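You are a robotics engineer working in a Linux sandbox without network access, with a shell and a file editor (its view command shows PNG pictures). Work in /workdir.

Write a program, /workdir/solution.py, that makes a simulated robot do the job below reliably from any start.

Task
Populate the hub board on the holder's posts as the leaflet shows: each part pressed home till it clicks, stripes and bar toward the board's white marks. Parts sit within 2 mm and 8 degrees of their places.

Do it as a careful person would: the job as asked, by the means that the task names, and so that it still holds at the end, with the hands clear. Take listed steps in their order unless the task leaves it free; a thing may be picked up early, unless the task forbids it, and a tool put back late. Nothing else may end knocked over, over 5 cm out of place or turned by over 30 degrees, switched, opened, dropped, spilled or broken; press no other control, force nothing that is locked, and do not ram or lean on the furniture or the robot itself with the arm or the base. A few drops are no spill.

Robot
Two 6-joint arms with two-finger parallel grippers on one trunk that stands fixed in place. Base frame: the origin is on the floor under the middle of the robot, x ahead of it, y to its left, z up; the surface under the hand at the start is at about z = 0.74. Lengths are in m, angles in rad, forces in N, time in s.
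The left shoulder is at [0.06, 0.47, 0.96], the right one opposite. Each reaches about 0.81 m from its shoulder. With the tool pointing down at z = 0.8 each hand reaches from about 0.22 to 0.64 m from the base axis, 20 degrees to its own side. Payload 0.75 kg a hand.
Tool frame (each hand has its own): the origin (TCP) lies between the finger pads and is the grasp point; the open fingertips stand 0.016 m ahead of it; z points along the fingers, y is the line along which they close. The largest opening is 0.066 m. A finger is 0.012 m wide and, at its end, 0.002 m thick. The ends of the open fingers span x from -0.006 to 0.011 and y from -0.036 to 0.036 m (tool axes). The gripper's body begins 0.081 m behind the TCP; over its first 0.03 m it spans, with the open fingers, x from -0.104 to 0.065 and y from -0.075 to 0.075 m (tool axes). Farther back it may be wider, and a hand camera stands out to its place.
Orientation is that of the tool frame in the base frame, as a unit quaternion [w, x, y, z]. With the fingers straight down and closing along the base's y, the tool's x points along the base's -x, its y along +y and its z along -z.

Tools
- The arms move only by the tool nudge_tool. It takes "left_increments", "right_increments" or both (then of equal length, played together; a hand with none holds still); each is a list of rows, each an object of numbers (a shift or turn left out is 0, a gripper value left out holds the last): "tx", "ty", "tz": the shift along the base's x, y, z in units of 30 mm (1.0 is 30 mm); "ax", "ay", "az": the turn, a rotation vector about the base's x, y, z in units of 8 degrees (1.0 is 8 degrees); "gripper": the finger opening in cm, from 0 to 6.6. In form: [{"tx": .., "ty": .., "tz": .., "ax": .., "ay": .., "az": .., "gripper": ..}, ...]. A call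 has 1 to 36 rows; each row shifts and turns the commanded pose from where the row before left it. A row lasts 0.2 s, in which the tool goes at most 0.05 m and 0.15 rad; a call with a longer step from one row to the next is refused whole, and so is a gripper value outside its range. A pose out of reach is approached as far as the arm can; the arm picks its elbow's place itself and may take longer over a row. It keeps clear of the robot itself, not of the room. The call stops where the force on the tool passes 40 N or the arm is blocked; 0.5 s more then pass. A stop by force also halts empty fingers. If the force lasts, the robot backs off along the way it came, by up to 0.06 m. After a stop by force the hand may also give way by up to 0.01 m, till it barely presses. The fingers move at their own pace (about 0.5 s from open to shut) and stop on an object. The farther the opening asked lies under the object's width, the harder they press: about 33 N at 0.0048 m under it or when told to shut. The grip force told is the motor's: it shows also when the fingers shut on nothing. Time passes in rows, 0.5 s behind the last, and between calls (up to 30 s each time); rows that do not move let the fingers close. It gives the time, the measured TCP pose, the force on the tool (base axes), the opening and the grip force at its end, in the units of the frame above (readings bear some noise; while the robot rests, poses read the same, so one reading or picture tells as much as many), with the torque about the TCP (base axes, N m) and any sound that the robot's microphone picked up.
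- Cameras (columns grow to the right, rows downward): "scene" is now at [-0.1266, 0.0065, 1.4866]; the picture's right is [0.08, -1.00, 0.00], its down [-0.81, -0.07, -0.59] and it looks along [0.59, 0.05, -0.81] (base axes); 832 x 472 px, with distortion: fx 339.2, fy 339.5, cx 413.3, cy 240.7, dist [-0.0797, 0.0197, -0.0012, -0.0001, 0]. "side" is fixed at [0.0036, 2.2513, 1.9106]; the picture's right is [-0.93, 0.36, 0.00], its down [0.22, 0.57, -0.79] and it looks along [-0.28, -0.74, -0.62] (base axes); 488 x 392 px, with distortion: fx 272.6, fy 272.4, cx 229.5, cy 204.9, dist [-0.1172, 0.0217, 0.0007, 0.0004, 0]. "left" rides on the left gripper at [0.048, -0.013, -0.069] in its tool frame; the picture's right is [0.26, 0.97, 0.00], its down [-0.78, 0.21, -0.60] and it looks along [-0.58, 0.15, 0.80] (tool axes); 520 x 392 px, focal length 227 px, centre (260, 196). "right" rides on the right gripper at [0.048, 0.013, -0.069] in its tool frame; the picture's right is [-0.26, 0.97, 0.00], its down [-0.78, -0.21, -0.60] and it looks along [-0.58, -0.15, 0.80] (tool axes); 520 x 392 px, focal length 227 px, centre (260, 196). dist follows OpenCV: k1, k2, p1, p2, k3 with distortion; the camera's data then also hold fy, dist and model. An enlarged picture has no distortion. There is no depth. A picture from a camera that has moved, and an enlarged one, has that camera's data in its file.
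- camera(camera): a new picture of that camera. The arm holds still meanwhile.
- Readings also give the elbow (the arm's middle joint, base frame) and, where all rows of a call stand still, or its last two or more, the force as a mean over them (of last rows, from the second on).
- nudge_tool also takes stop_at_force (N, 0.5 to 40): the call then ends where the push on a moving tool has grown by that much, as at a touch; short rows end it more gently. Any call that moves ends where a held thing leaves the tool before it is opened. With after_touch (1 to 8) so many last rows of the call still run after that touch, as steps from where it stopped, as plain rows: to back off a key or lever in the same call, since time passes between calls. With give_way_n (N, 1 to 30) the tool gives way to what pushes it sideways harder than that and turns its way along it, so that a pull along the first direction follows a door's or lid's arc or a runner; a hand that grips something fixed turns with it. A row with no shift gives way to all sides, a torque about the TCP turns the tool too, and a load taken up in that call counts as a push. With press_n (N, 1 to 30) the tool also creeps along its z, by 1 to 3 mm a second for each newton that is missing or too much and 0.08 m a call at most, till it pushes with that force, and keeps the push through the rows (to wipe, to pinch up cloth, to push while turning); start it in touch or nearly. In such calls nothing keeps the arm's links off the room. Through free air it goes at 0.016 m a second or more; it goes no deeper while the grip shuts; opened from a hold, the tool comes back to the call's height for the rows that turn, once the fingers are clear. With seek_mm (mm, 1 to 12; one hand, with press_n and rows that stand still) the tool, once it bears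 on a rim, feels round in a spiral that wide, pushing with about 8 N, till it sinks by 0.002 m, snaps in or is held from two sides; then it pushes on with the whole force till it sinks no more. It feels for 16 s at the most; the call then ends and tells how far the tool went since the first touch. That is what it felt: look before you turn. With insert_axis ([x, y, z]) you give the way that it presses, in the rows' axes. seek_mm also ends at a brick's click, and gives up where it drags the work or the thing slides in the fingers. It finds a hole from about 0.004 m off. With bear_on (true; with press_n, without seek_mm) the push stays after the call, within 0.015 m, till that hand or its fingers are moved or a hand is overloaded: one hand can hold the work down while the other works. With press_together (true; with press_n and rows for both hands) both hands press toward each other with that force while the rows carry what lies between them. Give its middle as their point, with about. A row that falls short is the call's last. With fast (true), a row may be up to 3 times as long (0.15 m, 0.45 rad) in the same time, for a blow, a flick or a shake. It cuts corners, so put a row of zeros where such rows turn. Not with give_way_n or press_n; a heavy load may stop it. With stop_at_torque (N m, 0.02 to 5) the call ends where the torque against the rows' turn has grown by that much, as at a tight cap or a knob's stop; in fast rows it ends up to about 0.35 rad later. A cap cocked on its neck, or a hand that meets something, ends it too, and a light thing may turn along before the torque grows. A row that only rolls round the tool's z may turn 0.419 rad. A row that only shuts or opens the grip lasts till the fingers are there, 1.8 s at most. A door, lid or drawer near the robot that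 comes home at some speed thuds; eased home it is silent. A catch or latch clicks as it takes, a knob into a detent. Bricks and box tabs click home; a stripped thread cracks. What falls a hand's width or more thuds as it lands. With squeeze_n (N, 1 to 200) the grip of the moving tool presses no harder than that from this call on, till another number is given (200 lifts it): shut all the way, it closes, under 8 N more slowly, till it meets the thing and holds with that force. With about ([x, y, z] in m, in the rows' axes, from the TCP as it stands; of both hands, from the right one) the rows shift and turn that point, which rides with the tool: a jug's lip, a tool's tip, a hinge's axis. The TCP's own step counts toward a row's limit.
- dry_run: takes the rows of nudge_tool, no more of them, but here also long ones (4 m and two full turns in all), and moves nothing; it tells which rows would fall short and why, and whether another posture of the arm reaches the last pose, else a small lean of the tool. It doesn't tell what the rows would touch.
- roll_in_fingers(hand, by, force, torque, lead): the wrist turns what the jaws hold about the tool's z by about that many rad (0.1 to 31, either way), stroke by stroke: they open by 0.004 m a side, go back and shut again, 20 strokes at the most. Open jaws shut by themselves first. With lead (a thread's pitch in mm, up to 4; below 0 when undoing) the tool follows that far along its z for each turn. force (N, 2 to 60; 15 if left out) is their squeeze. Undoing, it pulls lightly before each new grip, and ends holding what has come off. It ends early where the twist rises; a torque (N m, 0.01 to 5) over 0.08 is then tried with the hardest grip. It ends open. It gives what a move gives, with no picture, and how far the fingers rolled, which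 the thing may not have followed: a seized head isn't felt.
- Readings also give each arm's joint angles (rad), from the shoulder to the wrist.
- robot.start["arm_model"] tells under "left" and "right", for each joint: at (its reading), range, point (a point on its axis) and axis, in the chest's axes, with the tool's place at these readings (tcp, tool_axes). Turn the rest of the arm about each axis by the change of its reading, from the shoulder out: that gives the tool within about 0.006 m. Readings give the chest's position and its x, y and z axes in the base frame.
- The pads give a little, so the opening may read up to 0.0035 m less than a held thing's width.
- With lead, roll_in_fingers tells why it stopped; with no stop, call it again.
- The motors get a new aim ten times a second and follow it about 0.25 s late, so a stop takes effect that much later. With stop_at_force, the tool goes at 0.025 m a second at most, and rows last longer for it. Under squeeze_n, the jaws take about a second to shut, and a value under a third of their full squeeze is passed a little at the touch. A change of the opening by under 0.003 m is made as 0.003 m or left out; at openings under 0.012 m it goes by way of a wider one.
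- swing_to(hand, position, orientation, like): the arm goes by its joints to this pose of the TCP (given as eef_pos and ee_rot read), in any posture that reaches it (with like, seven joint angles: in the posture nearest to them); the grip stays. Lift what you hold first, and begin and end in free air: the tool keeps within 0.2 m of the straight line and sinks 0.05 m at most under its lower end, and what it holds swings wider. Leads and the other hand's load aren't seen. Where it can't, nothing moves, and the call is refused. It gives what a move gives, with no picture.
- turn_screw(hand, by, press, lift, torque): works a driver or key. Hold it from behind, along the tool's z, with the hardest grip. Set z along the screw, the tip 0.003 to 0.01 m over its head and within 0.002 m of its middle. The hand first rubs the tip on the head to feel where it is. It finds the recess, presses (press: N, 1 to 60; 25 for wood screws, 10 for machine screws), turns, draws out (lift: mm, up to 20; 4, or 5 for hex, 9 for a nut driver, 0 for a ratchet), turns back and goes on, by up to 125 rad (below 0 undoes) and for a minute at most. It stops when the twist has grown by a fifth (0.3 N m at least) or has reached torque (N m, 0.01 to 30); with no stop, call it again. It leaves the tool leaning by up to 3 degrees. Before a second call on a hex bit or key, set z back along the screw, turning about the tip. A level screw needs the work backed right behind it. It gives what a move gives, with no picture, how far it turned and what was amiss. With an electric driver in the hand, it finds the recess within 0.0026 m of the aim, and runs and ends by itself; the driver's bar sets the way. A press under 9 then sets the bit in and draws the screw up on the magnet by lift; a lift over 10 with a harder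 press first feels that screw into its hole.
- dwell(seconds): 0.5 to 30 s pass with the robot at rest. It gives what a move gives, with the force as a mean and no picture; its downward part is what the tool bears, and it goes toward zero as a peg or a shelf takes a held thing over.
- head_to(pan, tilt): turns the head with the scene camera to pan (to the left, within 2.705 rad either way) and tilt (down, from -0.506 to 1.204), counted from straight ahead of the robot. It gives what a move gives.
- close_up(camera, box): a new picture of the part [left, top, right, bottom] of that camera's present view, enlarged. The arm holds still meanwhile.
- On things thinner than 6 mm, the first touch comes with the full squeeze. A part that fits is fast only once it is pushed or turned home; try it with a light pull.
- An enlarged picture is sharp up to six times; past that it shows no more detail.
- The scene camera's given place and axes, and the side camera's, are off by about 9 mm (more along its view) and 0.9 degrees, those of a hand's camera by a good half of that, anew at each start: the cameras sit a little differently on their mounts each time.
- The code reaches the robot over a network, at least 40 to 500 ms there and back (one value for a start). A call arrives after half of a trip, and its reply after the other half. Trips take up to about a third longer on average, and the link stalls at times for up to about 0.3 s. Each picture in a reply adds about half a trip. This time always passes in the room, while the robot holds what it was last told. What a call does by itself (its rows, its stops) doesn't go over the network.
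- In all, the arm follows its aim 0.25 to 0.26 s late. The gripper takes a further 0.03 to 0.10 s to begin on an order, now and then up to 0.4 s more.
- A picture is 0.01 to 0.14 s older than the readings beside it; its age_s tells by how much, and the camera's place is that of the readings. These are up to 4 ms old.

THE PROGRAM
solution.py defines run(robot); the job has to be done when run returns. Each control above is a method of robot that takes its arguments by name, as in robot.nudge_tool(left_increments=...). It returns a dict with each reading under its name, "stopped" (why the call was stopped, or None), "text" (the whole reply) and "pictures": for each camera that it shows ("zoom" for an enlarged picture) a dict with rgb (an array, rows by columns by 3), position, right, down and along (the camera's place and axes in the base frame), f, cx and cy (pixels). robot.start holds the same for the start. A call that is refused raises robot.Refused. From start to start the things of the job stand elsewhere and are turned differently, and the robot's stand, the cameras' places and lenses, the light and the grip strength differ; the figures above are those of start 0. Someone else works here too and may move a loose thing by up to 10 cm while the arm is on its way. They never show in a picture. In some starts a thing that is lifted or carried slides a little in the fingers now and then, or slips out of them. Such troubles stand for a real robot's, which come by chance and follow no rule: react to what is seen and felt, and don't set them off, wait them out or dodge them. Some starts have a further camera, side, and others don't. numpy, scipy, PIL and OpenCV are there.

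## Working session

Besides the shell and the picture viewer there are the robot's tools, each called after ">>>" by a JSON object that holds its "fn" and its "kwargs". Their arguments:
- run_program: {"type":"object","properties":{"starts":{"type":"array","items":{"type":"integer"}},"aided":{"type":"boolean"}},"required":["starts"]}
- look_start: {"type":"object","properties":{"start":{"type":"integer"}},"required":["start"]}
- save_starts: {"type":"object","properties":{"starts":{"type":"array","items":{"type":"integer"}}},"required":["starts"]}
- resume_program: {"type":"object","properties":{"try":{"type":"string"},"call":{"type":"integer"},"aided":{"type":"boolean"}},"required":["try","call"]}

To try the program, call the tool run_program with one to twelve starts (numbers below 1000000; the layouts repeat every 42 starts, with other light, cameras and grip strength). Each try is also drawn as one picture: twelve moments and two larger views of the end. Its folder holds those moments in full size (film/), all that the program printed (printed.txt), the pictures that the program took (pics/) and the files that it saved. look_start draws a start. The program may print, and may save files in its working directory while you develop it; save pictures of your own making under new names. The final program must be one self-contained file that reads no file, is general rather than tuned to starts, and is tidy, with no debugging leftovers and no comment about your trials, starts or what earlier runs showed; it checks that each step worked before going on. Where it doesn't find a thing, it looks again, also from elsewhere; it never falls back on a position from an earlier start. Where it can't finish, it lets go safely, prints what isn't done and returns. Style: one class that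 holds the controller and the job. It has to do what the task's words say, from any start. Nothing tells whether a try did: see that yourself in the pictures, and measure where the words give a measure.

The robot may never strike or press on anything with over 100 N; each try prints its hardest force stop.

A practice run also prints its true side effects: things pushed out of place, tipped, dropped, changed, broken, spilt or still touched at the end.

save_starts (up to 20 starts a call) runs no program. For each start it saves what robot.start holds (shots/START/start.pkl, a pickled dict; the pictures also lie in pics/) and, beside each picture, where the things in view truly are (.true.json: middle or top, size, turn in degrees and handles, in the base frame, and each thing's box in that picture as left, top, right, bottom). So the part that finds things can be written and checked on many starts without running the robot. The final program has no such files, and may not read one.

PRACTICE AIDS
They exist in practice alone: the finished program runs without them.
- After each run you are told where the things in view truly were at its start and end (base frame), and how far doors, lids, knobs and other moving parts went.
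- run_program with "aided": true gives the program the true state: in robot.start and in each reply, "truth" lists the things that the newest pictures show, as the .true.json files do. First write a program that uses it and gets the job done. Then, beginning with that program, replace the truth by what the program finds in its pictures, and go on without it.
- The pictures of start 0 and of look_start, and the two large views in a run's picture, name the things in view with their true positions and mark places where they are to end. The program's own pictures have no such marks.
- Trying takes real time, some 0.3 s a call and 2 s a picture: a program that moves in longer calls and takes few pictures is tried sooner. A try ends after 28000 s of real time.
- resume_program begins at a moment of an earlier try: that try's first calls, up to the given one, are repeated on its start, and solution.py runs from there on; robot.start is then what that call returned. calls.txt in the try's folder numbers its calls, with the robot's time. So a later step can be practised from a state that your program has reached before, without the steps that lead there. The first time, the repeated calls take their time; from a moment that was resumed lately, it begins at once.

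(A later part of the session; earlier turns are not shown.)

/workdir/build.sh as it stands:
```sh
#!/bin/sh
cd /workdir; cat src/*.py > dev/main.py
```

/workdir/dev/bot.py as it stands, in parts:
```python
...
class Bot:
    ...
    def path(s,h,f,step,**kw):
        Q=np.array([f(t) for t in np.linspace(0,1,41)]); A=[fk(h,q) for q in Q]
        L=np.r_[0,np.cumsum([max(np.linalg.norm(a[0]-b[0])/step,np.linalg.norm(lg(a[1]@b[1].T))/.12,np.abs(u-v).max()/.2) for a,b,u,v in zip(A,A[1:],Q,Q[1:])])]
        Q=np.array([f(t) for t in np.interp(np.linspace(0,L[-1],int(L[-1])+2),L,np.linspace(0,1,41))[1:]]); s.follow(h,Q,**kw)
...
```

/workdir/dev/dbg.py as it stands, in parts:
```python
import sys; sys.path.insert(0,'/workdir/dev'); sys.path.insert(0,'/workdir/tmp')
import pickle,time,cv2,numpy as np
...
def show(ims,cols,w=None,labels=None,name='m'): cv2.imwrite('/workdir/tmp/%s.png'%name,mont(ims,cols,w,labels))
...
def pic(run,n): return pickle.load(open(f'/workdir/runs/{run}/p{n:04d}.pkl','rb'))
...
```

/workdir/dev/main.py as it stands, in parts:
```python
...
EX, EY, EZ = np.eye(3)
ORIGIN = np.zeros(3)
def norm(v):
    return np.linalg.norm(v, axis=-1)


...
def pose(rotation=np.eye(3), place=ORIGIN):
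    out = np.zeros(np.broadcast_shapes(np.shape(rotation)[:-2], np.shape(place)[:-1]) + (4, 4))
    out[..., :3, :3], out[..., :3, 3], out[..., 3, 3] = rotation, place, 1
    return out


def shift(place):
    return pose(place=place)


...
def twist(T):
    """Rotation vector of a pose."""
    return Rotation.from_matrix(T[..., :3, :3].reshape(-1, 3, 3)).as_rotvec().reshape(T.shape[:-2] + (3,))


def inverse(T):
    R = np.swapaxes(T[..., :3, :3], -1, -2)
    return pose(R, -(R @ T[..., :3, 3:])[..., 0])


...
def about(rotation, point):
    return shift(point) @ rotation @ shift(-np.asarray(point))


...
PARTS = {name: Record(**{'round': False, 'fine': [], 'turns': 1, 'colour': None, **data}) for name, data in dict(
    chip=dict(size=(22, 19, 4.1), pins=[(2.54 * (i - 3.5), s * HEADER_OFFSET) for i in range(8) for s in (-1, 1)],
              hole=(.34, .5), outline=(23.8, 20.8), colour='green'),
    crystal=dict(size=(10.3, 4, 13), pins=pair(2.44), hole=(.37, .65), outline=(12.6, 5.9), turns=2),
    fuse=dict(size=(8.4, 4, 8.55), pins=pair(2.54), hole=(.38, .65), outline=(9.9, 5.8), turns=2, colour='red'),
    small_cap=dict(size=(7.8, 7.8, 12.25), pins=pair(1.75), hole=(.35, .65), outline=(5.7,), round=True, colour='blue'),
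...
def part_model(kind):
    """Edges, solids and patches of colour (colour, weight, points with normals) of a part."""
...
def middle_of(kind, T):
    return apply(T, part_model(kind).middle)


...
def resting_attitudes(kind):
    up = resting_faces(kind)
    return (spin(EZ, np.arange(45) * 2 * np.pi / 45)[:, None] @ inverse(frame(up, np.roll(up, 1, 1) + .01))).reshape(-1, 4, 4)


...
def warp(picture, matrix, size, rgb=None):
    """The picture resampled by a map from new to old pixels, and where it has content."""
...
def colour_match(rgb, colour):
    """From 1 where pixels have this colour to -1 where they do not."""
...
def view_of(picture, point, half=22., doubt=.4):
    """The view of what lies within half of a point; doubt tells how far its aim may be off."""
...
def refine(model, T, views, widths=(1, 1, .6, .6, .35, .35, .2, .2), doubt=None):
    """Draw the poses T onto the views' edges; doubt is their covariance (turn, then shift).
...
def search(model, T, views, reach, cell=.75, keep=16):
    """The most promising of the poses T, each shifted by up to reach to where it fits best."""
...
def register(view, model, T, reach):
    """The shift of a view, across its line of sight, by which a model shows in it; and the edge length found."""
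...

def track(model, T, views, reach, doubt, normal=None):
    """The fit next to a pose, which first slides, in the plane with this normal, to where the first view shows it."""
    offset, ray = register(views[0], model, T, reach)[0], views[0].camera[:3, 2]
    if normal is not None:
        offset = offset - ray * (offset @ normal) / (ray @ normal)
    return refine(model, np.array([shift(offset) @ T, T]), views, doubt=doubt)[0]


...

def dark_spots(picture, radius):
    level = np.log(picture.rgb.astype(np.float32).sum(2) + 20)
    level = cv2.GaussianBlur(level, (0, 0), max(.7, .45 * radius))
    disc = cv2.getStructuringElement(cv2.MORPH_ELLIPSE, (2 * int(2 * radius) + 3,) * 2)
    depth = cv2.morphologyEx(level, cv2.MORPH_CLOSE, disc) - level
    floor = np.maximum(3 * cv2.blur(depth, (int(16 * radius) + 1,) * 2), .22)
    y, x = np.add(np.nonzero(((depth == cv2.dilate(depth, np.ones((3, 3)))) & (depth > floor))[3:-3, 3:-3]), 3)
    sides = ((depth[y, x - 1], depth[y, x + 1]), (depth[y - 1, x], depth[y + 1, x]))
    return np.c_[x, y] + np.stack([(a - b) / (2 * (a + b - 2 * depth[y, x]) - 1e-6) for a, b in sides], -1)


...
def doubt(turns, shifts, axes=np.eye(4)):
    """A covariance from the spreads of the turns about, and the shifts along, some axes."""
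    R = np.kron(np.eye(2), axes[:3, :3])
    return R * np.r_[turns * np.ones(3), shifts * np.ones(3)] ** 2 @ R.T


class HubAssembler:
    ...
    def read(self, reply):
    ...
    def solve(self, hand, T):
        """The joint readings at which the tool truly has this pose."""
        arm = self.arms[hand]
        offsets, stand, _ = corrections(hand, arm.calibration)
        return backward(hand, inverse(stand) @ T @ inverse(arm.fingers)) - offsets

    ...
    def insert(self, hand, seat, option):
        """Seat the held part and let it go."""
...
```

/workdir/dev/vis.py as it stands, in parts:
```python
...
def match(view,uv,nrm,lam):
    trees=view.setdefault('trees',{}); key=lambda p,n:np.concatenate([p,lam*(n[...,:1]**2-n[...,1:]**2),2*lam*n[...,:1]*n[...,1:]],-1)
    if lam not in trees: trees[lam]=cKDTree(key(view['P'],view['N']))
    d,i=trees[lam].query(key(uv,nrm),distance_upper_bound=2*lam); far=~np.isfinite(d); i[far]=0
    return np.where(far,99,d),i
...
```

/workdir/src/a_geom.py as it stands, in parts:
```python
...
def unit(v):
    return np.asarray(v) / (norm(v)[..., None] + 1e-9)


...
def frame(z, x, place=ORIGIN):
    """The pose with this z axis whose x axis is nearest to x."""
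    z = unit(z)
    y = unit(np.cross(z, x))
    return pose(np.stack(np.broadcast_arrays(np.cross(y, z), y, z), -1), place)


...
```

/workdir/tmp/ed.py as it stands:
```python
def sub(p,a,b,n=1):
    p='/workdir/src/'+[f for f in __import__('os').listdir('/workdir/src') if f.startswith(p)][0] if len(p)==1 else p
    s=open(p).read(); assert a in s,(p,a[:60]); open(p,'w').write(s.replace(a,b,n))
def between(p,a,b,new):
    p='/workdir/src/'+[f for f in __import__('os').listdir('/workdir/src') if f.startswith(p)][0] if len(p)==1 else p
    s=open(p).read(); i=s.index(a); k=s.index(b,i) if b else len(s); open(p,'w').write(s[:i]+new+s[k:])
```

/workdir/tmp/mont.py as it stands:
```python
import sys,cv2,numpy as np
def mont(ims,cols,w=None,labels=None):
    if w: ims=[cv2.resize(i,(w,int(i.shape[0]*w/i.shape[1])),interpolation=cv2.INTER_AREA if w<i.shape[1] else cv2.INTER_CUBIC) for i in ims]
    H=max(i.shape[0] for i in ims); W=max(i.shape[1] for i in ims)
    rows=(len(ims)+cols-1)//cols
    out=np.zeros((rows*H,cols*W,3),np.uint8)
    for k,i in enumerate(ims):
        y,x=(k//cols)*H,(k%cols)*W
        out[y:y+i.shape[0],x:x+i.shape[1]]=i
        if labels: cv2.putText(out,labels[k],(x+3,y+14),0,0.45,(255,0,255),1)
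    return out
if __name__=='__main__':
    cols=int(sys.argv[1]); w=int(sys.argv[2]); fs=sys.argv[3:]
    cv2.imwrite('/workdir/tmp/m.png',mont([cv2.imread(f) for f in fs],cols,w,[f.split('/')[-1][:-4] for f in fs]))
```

```bash
cd /workdir && sed -n 1,60p src/a_geom.py && cat tmp/w7.py tmp/w6.py && grep -n "def middle_of" -A12 src/*.py | head -60
```

```text
"""Populate the hub board on the holder's posts, in the leaflet's order.

Each arm first calibrates itself on the hole patterns of the board and the foams. Parts are found
and measured by fitting edge models to enlarged pictures. A part is picked up as it lies, passed
from hand to hand until the hold suits its seat, felt into its holes while the free hand's camera
watches, and pressed till it snaps.

Lengths are in mm, angles in rad and forces in N. Poses are 4 x 4 matrices; most helpers take
stacks of them. A part's frame has its origin under its body, z up and x along its pins.
"""
from collections import Counter
from functools import lru_cache
from itertools import product
from types import SimpleNamespace as Record

import cv2
import numpy as np
from scipy import sparse
from scipy.ndimage import map_coordinates, median_filter
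from scipy.optimize import least_squares
from scipy.spatial import ConvexHull, cKDTree
from scipy.spatial.distance import cdist
from scipy.spatial.transform import Rotation

# ---------------------------------------------------------------- poses

EX, EY, EZ = np.eye(3)
ORIGIN = np.zeros(3)


def norm(v):
    return np.linalg.norm(v, axis=-1)


def unit(v):
    return np.asarray(v) / (norm(v)[..., None] + 1e-9)


def pose(rotation=np.eye(3), place=ORIGIN):
    out = np.zeros(np.broadcast_shapes(np.shape(rotation)[:-2], np.shape(place)[:-1]) + (4, 4))
    out[..., :3, :3], out[..., :3, 3], out[..., 3, 3] = rotation, place, 1
    return out


def shift(place):
    return pose(place=place)


def turn(vector):
    """Rotation by a rotation vector."""
    return spin(unit(vector), norm(vector))


def spin(axis, angle):
    K, angle = np.cross(np.eye(3), np.asarray(axis)[..., None, :]), np.asarray(angle)[..., None, None]
    return pose(np.eye(3) + np.sin(angle) * K + (1 - np.cos(angle)) * (K @ K))


def twist(T):
    """Rotation vector of a pose."""
import sys,re,collections; sys.path.insert(0,'/workdir/dev')
from dbg import *
def cases(prefix,step=1):
  for d in sorted(glob.glob('/workdir/runs/%s*'%prefix)):
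    run=d.split('/')[-1]; P=sorted(int(g[-8:-4]) for g in glob.glob(d+'/p[0-9]*.pkl')); C=sorted(glob.glob(d+'/ck_*')); Cn=[int(c.split('ck_')[1][:4]) for c in C]
    L=[l for l in open(d+'/log.txt') if 'board d' in l or 'INSERT' in l]; k=0; seen=collections.Counter()
    for l in L:
        if 'INSERT' in l: hand=l.split()[3]; seat=eval(re.search(r'\(.*\)',l).group(0)); n0=int(l.split()[0]); continue
        n=int(l.split()[0]); sh=float(re.search(r'share ([\d.]+)',l).group(1)); k+=1; seen[seat]+=1
        if seen[seat]>4 or k%step: continue
        ns=[x for x in P if n0<x<=n]; ps=[]
        while ns:
            p=pic(run,ns.pop())
            if p.hand==hand: ps=[p,pic(run,ns.pop())]; break
        st=pickle.load(open(C[max(i for i,c in enumerate(Cn) if c<=n0)],'rb'))[1]
        yield run,n,hand,seat,sh,ps,st
def views_for(ps,hand):
    tool,gap,part=ps[0].tools[hand]; point=middle_of(part.kind,tool@part.hold); w=ps[1]
    offset,found=register(view_of(w,point,25),finger_model(gap),tool,3); w.camera=shift(-offset*(found>4))@w.camera
    return [view_of(p,point,25,a) for p,a in zip(ps,(.1,.5))],tool@part.hold
if __name__=='__main__':
  D=collections.defaultdict(list); ims=[]
  for run,n,hand,seat,sh,ps,st in cases('041',2):
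    if seat[0] in('chip','crystal','fuse'): continue
    views,T=views_for(ps,hand); model=board_model(st['filled']); a,b,c=PARTS[seat[0]].size
    solid=[(np.kron(np.eye(3),[[-1],[1]]),np.array([a/2,a/2,b/2,b/2,0,c])+.5)]
    for v in views: v.screens=v.screens+placed(inverse(v.camera)@T,solid)
    fit=track(model,st['plates']['board'],views,4,doubt([.002,.002,.02],[3,3,.8]),EZ)
    bad=[refine(model,(shift(o)@fit.pose)[None],views,doubt=doubt([.002,.002,.02],[3,3,.8]))[0] for o in([5,3,0],[-2,6,0],[-4,-5,0])]
    bad=max([b.share for b in bad if norm(b.pose[:3,3]-fit.pose[:3,3])>2.5]+[0])
    D[seat[0]].append((sh,fit.share,bad,fit.length))
    if fit.share<.42 and len(ims)<8: ims+=[overlay(v,[(model,fit.pose)]) for v in views]; print(run,n,seat,sh,'%.2f'%fit.share)
  for k,v in D.items(): print(k,len(v),*[np.percentile(x,[0,10,50,100]).round(2) for x in np.array(v).T])
  show(ims,4)
import sys,re,glob,collections,numpy as np
D=collections.defaultdict(list)
for f in sorted(glob.glob('/workdir/runs/%s_*/log.txt'%sys.argv[1])):
    for l in open(f):
        m=re.search(r"INSERT \w+ \('(\w+)'",l)
        if m: k=m.group(1); c=0
        m=re.search(r'board d .*share ([\d.]+)',l)
        if m: D[k].append(float(m.group(1)))
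for k,v in D.items(): print(k,len(v),np.percentile(v,[0,5,25,50,75,100]).round(2))
src/b_kit.py:234:def middle_of(kind, T):
src/b_kit.py-235-    return apply(T, part_model(kind).middle)
src/b_kit.py-236-
src/b_kit.py-237-
src/b_kit.py-238-def resting_faces(kind):
src/b_kit.py-239-    """The directions, in a part's frame, that can point up while it rests."""
src/b_kit.py-240-    if kind == 'chip':
src/b_kit.py-241-        return np.array([EZ, -EZ, EY, -EY, EX, -EX])
src/b_kit.py-242-    count = 18 if PARTS[kind].round else 4
src/b_kit.py-243-    return np.vstack([direction(np.arange(count) * 2 * np.pi / count), -EZ, EZ])
src/b_kit.py-244-
src/b_kit.py-245-
src/b_kit.py-246-@lru_cache(None)
```

```bash
cd /workdir && cp dev/main.py tmp/main_041b.py && cat > tmp/e1.py <<'E'
import sys; sys.path.insert(0,'/workdir/tmp')
from ed import *
between('c','def track(','def dark_spots','''def track(model, T, views, reach, doubt):
    """The fit next to a pose, which first slides, as level as may be, to where the views show it."""
    seen = np.cumsum([register(view, model, T, reach)[0] for view in views], 0)
    across = np.cumsum([view.camera[:3, :2] @ view.camera[:3, :2].T for view in views], 0) + np.diag([0, 0, .01])
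    return refine(model, shift([*np.linalg.solve(across, seen[..., None])[..., 0], ORIGIN]) @ T, views, doubt=doubt)[0]


def identify(views, point, kinds, leaning):
    """The best fit of a part of one of these kinds that lies, or may also lean, near a point."""
    fits = [Record(score=-np.inf, share=0)]
    for kind in kinds:
        colour, model, T = PARTS[kind].colour, part_model(kind), resting_attitudes(kind)
        if not colour or max((colour_match(view.image.astype(float), colour) > 0).mean() for view in views) > .003:
            if leaning:
                T = np.concatenate([T, pose(Rotation.random(1500, random_state=0).as_matrix())])
            fit = refine(model, search(model, shift(point - middle_of(kind, T)) @ T, views, 9), views)[0]
            if fit.share > .44:
                T = search(model, shift(middle_of(kind, fit.pose) - middle_of(kind, T)) @ T, views, 6, keep=8)
                fit = refine(model, np.concatenate([T, lookalikes(kind, fit.pose)]), views)[0]
            fits.append(Record(kind=kind, pose=fit.pose, score=fit.score / len(views), share=fit.share))
    return max(fits, key=lambda fit: fit.score)


''')
sub('b','def resting_faces(kind):','''def lookalikes(kind, T):
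    """The poses, this one among them, in which a part's body fills about the same room."""
    size, turns = np.array(PARTS[kind].size), Rotation.create_group('O').as_matrix()
    return T @ about(pose(turns[np.abs(np.abs(turns) @ size - size).max(1) < 1.3]), size[2] / 2 * EZ)


def resting_faces(kind):''')
for f in 'fg':
    import os
    p='/workdir/src/'+[x for x in os.listdir('/workdir/src') if x.startswith(f)][0]
    s=open(p).read(); s=s.replace(']), EZ)\n','])))\n'.replace(')))','))')); open(p,'w').write(s)
E
python3 tmp/e1.py; grep -n -A1 "track(" src/[fg]*.py | cut -c1-170; ./build.sh
cat > tmp/x3.py <<'E'
import sys,re; sys.path.insert(0,'/workdir/dev')
from dbg import *
import main_041b as old
def ex_cases(prefix):
  for d in sorted(glob.glob('/workdir/runs/%s*'%prefix)):
    run=d.split('/')[-1]; P=sorted(int(g[-8:-4]) for g in glob.glob(d+'/p[0-9]*.pkl'))
    for l in open(d+'/log.txt'):
        m=re.match(r'(\d+) t\d+ examine \[([^]]*)\] (\w+) ',l)
        if m and m.group(3)!='None':
            n=int(m.group(1)); pt=np.array(m.group(2).split(),float); ps=[pic(run,x) for x in P if x<=n][-3:] if 0 else [pic(run,x) for x in [x for x in P if x<=n][-3:]]
            ps=ps[1:] if norm(ps[-1].point-ps[-2].point)<.01 and (ps[0].point is None or norm(ps[0].point-ps[1].point)>.01) else ps
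            yield run,n,m.group(3),ps
if __name__=='__main__':
  for run,n,kind,ps in ex_cases(sys.argv[1]):
    pt=ps[-1].point; views=[view_of(p,pt,26,.6) for p in ps]; t=time.time()
    a=old.identify(views,pt,[kind],len(ps)>2); t1=time.time(); b=identify(views,pt,[kind],len(ps)>2); t2=time.time()
    alts=refine(part_model(kind),lookalikes(kind,b.pose),views)
    def same(T):
        D=inverse(b.pose)@T
        return D[2,2]>.8 and (kind=='coil' or (abs(D[0,0]) if PARTS[kind].turns==2 else D[0,0])>.8)
    m=b.score*len(views)-max([f.score for f in alts if not same(f.pose)],default=-99)
    D=inverse(a.pose)@b.pose; ch=not same(a.pose) or norm(middle_of(kind,a.pose)-middle_of(kind,b.pose))>1
    print(run[4:],n,kind,len(ps),'%.0f/%.2f -> %.0f/%.2f'%(a.score,a.share,b.score,b.share),'margin %.0f'%m,'CHANGED %s'%twist(D) if ch else '','%.1f %.1f'%(t1-t,t2-t1),flush=True)
E
(python3 tmp/x3.py "041_start[0-2]" > tmp/x3a.txt &  python3 tmp/x3.py "041_start[3-9]" > tmp/x3b.txt; wait); cat tmp/x3[ab].txt | wc -l; grep -h CHANGED tmp/x3[ab].txt; cat tmp/x3[ab].txt | awk '{m[$3]=m[$3] " " $9} END{for(k in m) print k, m[k]}' | while read k rest; do echo $k $(echo $rest | tr ' ' '\n' | sort -n | tr '\n' ' '); done
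```

```text
src/f_find.py:136:            fit = track(holder_model(), holder, [view_of(pictures[-1], holder[:3, 3], 115, .01)], 14,
src/f_find.py-137-                        doubt([.001, .001, .05], [8, 8, .1]))
--
src/f_find.py:189:        fit = track(board_model(), board, [view_of(self.picture(hand, headers, 80), headers, 40, .02)], 5,
src/f_find.py-190-                    doubt([.002, .002, .02], [3, 3, .2]))
--
src/g_parts.py:192:        fit = track(part_model(part.kind), part.pose, [view_of(self.picture(hand, point, 50), point, 25, .05)], 5,
src/g_parts.py-193-                    doubt([.03, .03, .06], [2.5, 2.5, .15]))
--
src/g_parts.py:287:        fit = track(model, self.plates['board'], beside, 4, doubt([.002, .002, .02], [3, 3, .8]))
src/g_parts.py-288-        if fit.share < .42:
260
start0 92 chip 2 103/0.71 -> 100/0.72 margin 2 CHANGED [-0.   -0.01 -3.14] 0.8 1.4
start0 1335 jack 3 56/0.74 -> 56/0.76 margin 6 CHANGED [-0.   -0.   -3.13] 1.2 2.1
start10 90 usb 2 61/0.73 -> 69/0.73 margin 17 CHANGED [-0.01 -0.01 -3.14] 0.2 0.5
start31 83 fuse 2 52/0.79 -> 55/0.82 margin 35 CHANGED [-0.01  0.06 -3.12] 0.3 0.6
start31 97 usb 3 40/0.59 -> 47/0.61 margin 21 CHANGED [-0.    0.   -3.14] 1.7 3.0
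start33 98 usb 2 45/0.61 -> 72/0.76 margin 27 CHANGED [3.14 0.   0.  ] 0.2 0.4
start7 726 crystal 3 19/0.50 -> 19/0.49 margin 10 CHANGED [-0.02 -0.02  3.08] 1.6 3.1
host 5 7 14 14 15 16 18 19 20 21 22 23 25 27 34 38
jack 1 1 3 3 4 6 6 6 6 7 7 8 8 8 11 41
usb 0 9 9 9 17 20 21 23 26 27 27 28 29 29 30 31 31 31 31 32 32 33 34 34 34 36 37 37 37 38 39 40 40 40 41 42 43 43 48 51 51 53 54 61 66
chip -4 -0 2 120 142 158 161 162 163 165 170 170 173 181 199 257 327
small_cap 15 20 22 24 25 27 30 36 38 46 49 50 53 56 57 59 61 61 61 62 62 64 64 65 66 66 67 67 67 68 68 68 69 69 70 70 71 71 71 71 72 72 73 73 73 74 74 74 75 75 76 76 77 77 80 80 80 81 82 84
large_cap 22 30 59 63 70 73 82 82 83 84 87 88 96
crystal 10 25 30 31 32 33 33 34 36 36 36 37 38 38 40 41 43 43 44 44 48 54
coil 15 28 30 36 38 39 39 40 41 50 52
fuse 4 15 15 16 18 18 19 20 21 21 22 22 22 24 24 24 25 25 25 25 26 26 27 27 27 28 28 29 29 30 30 31 31 31 32 32 32 32 33 33 33 34 34 34 35 35 35 35 35 36 37 37 38 39 39 40 40 41 43 56
```

```bash
cd /workdir && cat > tmp/x4.py <<'E'
import sys,re; sys.path.insert(0,'/workdir/dev')
from dbg import *
from x3 import ex_cases
ims=[];lab=[]
for run,n,kind,ps in ex_cases('041'):
    if kind in sys.argv[1:] and len(ims)<24:
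        pt=ps[-1].point; views=[view_of(p,pt,26,.6) for p in ps]; b=identify(views,pt,[kind],False)
        for p in ps[-2:]:
            v=view_of(p,middle_of(kind,b.pose),14); ims.append(cv2.resize(np.uint8(255*(v.image[...,::-1]/255.)**.7),(260,260),interpolation=cv2.INTER_AREA)); lab.append(run[9:]+':%d'%n)
show(ims,6,None,lab)
E
python3 tmp/x4.py jack
```

```text
(no output)
```

View /workdir/tmp/m.png

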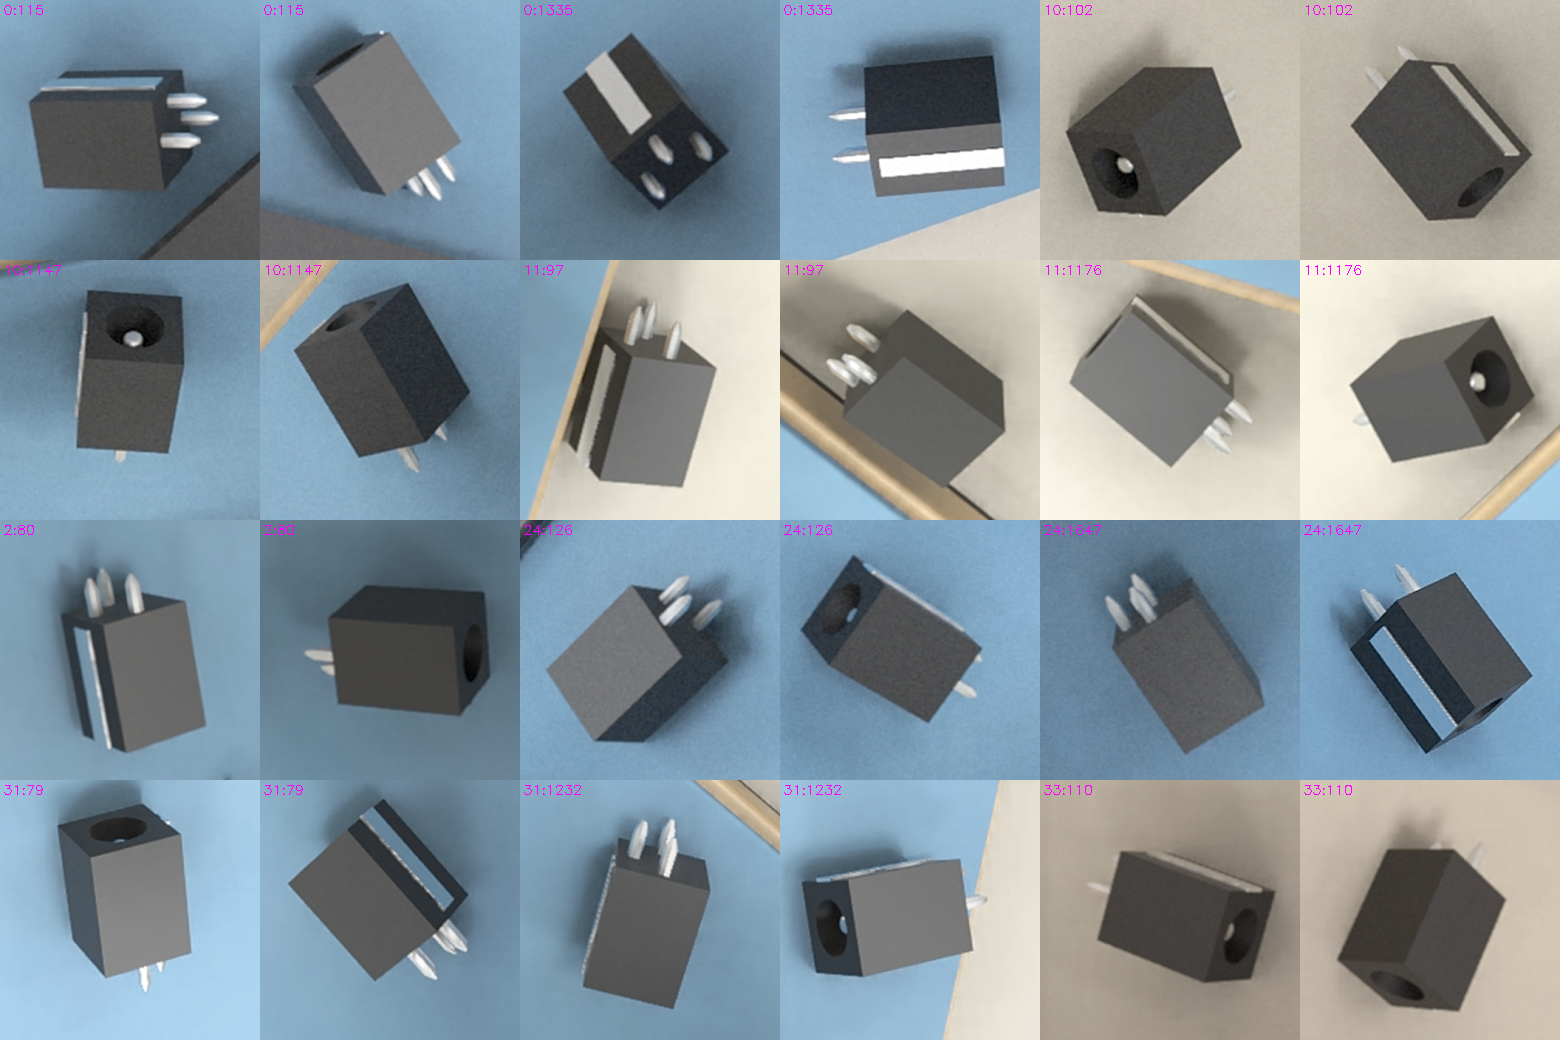

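```bash
cd /workdir && cat > tmp/x5.py <<'E'
import sys,re; sys.path.insert(0,'/workdir/dev')
from dbg import *
from x3 import ex_cases
import collections
S=14; acc=collections.defaultdict(list)
for run,n,kind,ps in ex_cases('04[01]'):
    if kind in ('jack','host','usb') and sum(len(acc[kind,f]) for f in('top',))<14:
        pt=ps[-1].point; views=[view_of(p,pt,26,.6) for p in ps]; b=identify(views,pt,[kind],False); w,d,h=PARTS[kind].size
        if b.share<.68: continue
        for p in ps:
            T=refine(part_model(kind),b.pose[None],[view_of(p,middle_of(kind,b.pose),20,.05)],doubt=doubt(.003,.5))[0].pose
            for name,F in dict(top=frame(EZ,EX,h*EZ),py=frame(EY,EX,np.array([0,d/2,h/2])),my=frame(-EY,-EX,np.array([0,-d/2,h/2]))).items():
                P=T@F; c=unit(p.camera[:3,3]-P[:3,3])@P[:3,2]
                if c>.45:
                    M=inverse(p.camera)@P@shift([-9,-9,0]); im,_=warp(p,p.K@M[:3,[0,1,3]]@np.diag([1/S,1/S,1]),(18*S,18*S))
                    acc[kind,name].append((c,im))
ims=[];lab=[]
for (kind,name),L in sorted(acc.items()):
    if name!='top' and kind!='jack' : continue
    L=sorted(L,key=lambda x:-x[0])[:6]
    for c,im in L+[(0,np.zeros((18*S,18*S,3)))]*(6-len(L)):
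        im=np.uint8(255*(im[...,::-1]/255.)**.6).copy()
        for k in range(1,18): im[:5+5*(k==9),k*S]=(0,255,0); im[k*S,:5+5*(k==9)]=(0,255,0)
        ims.append(im); lab.append('%s %s %.2f'%(kind,name,c))
show(ims,6,None,lab)
E
python3 tmp/x5.py
```

```text
(no output)
```

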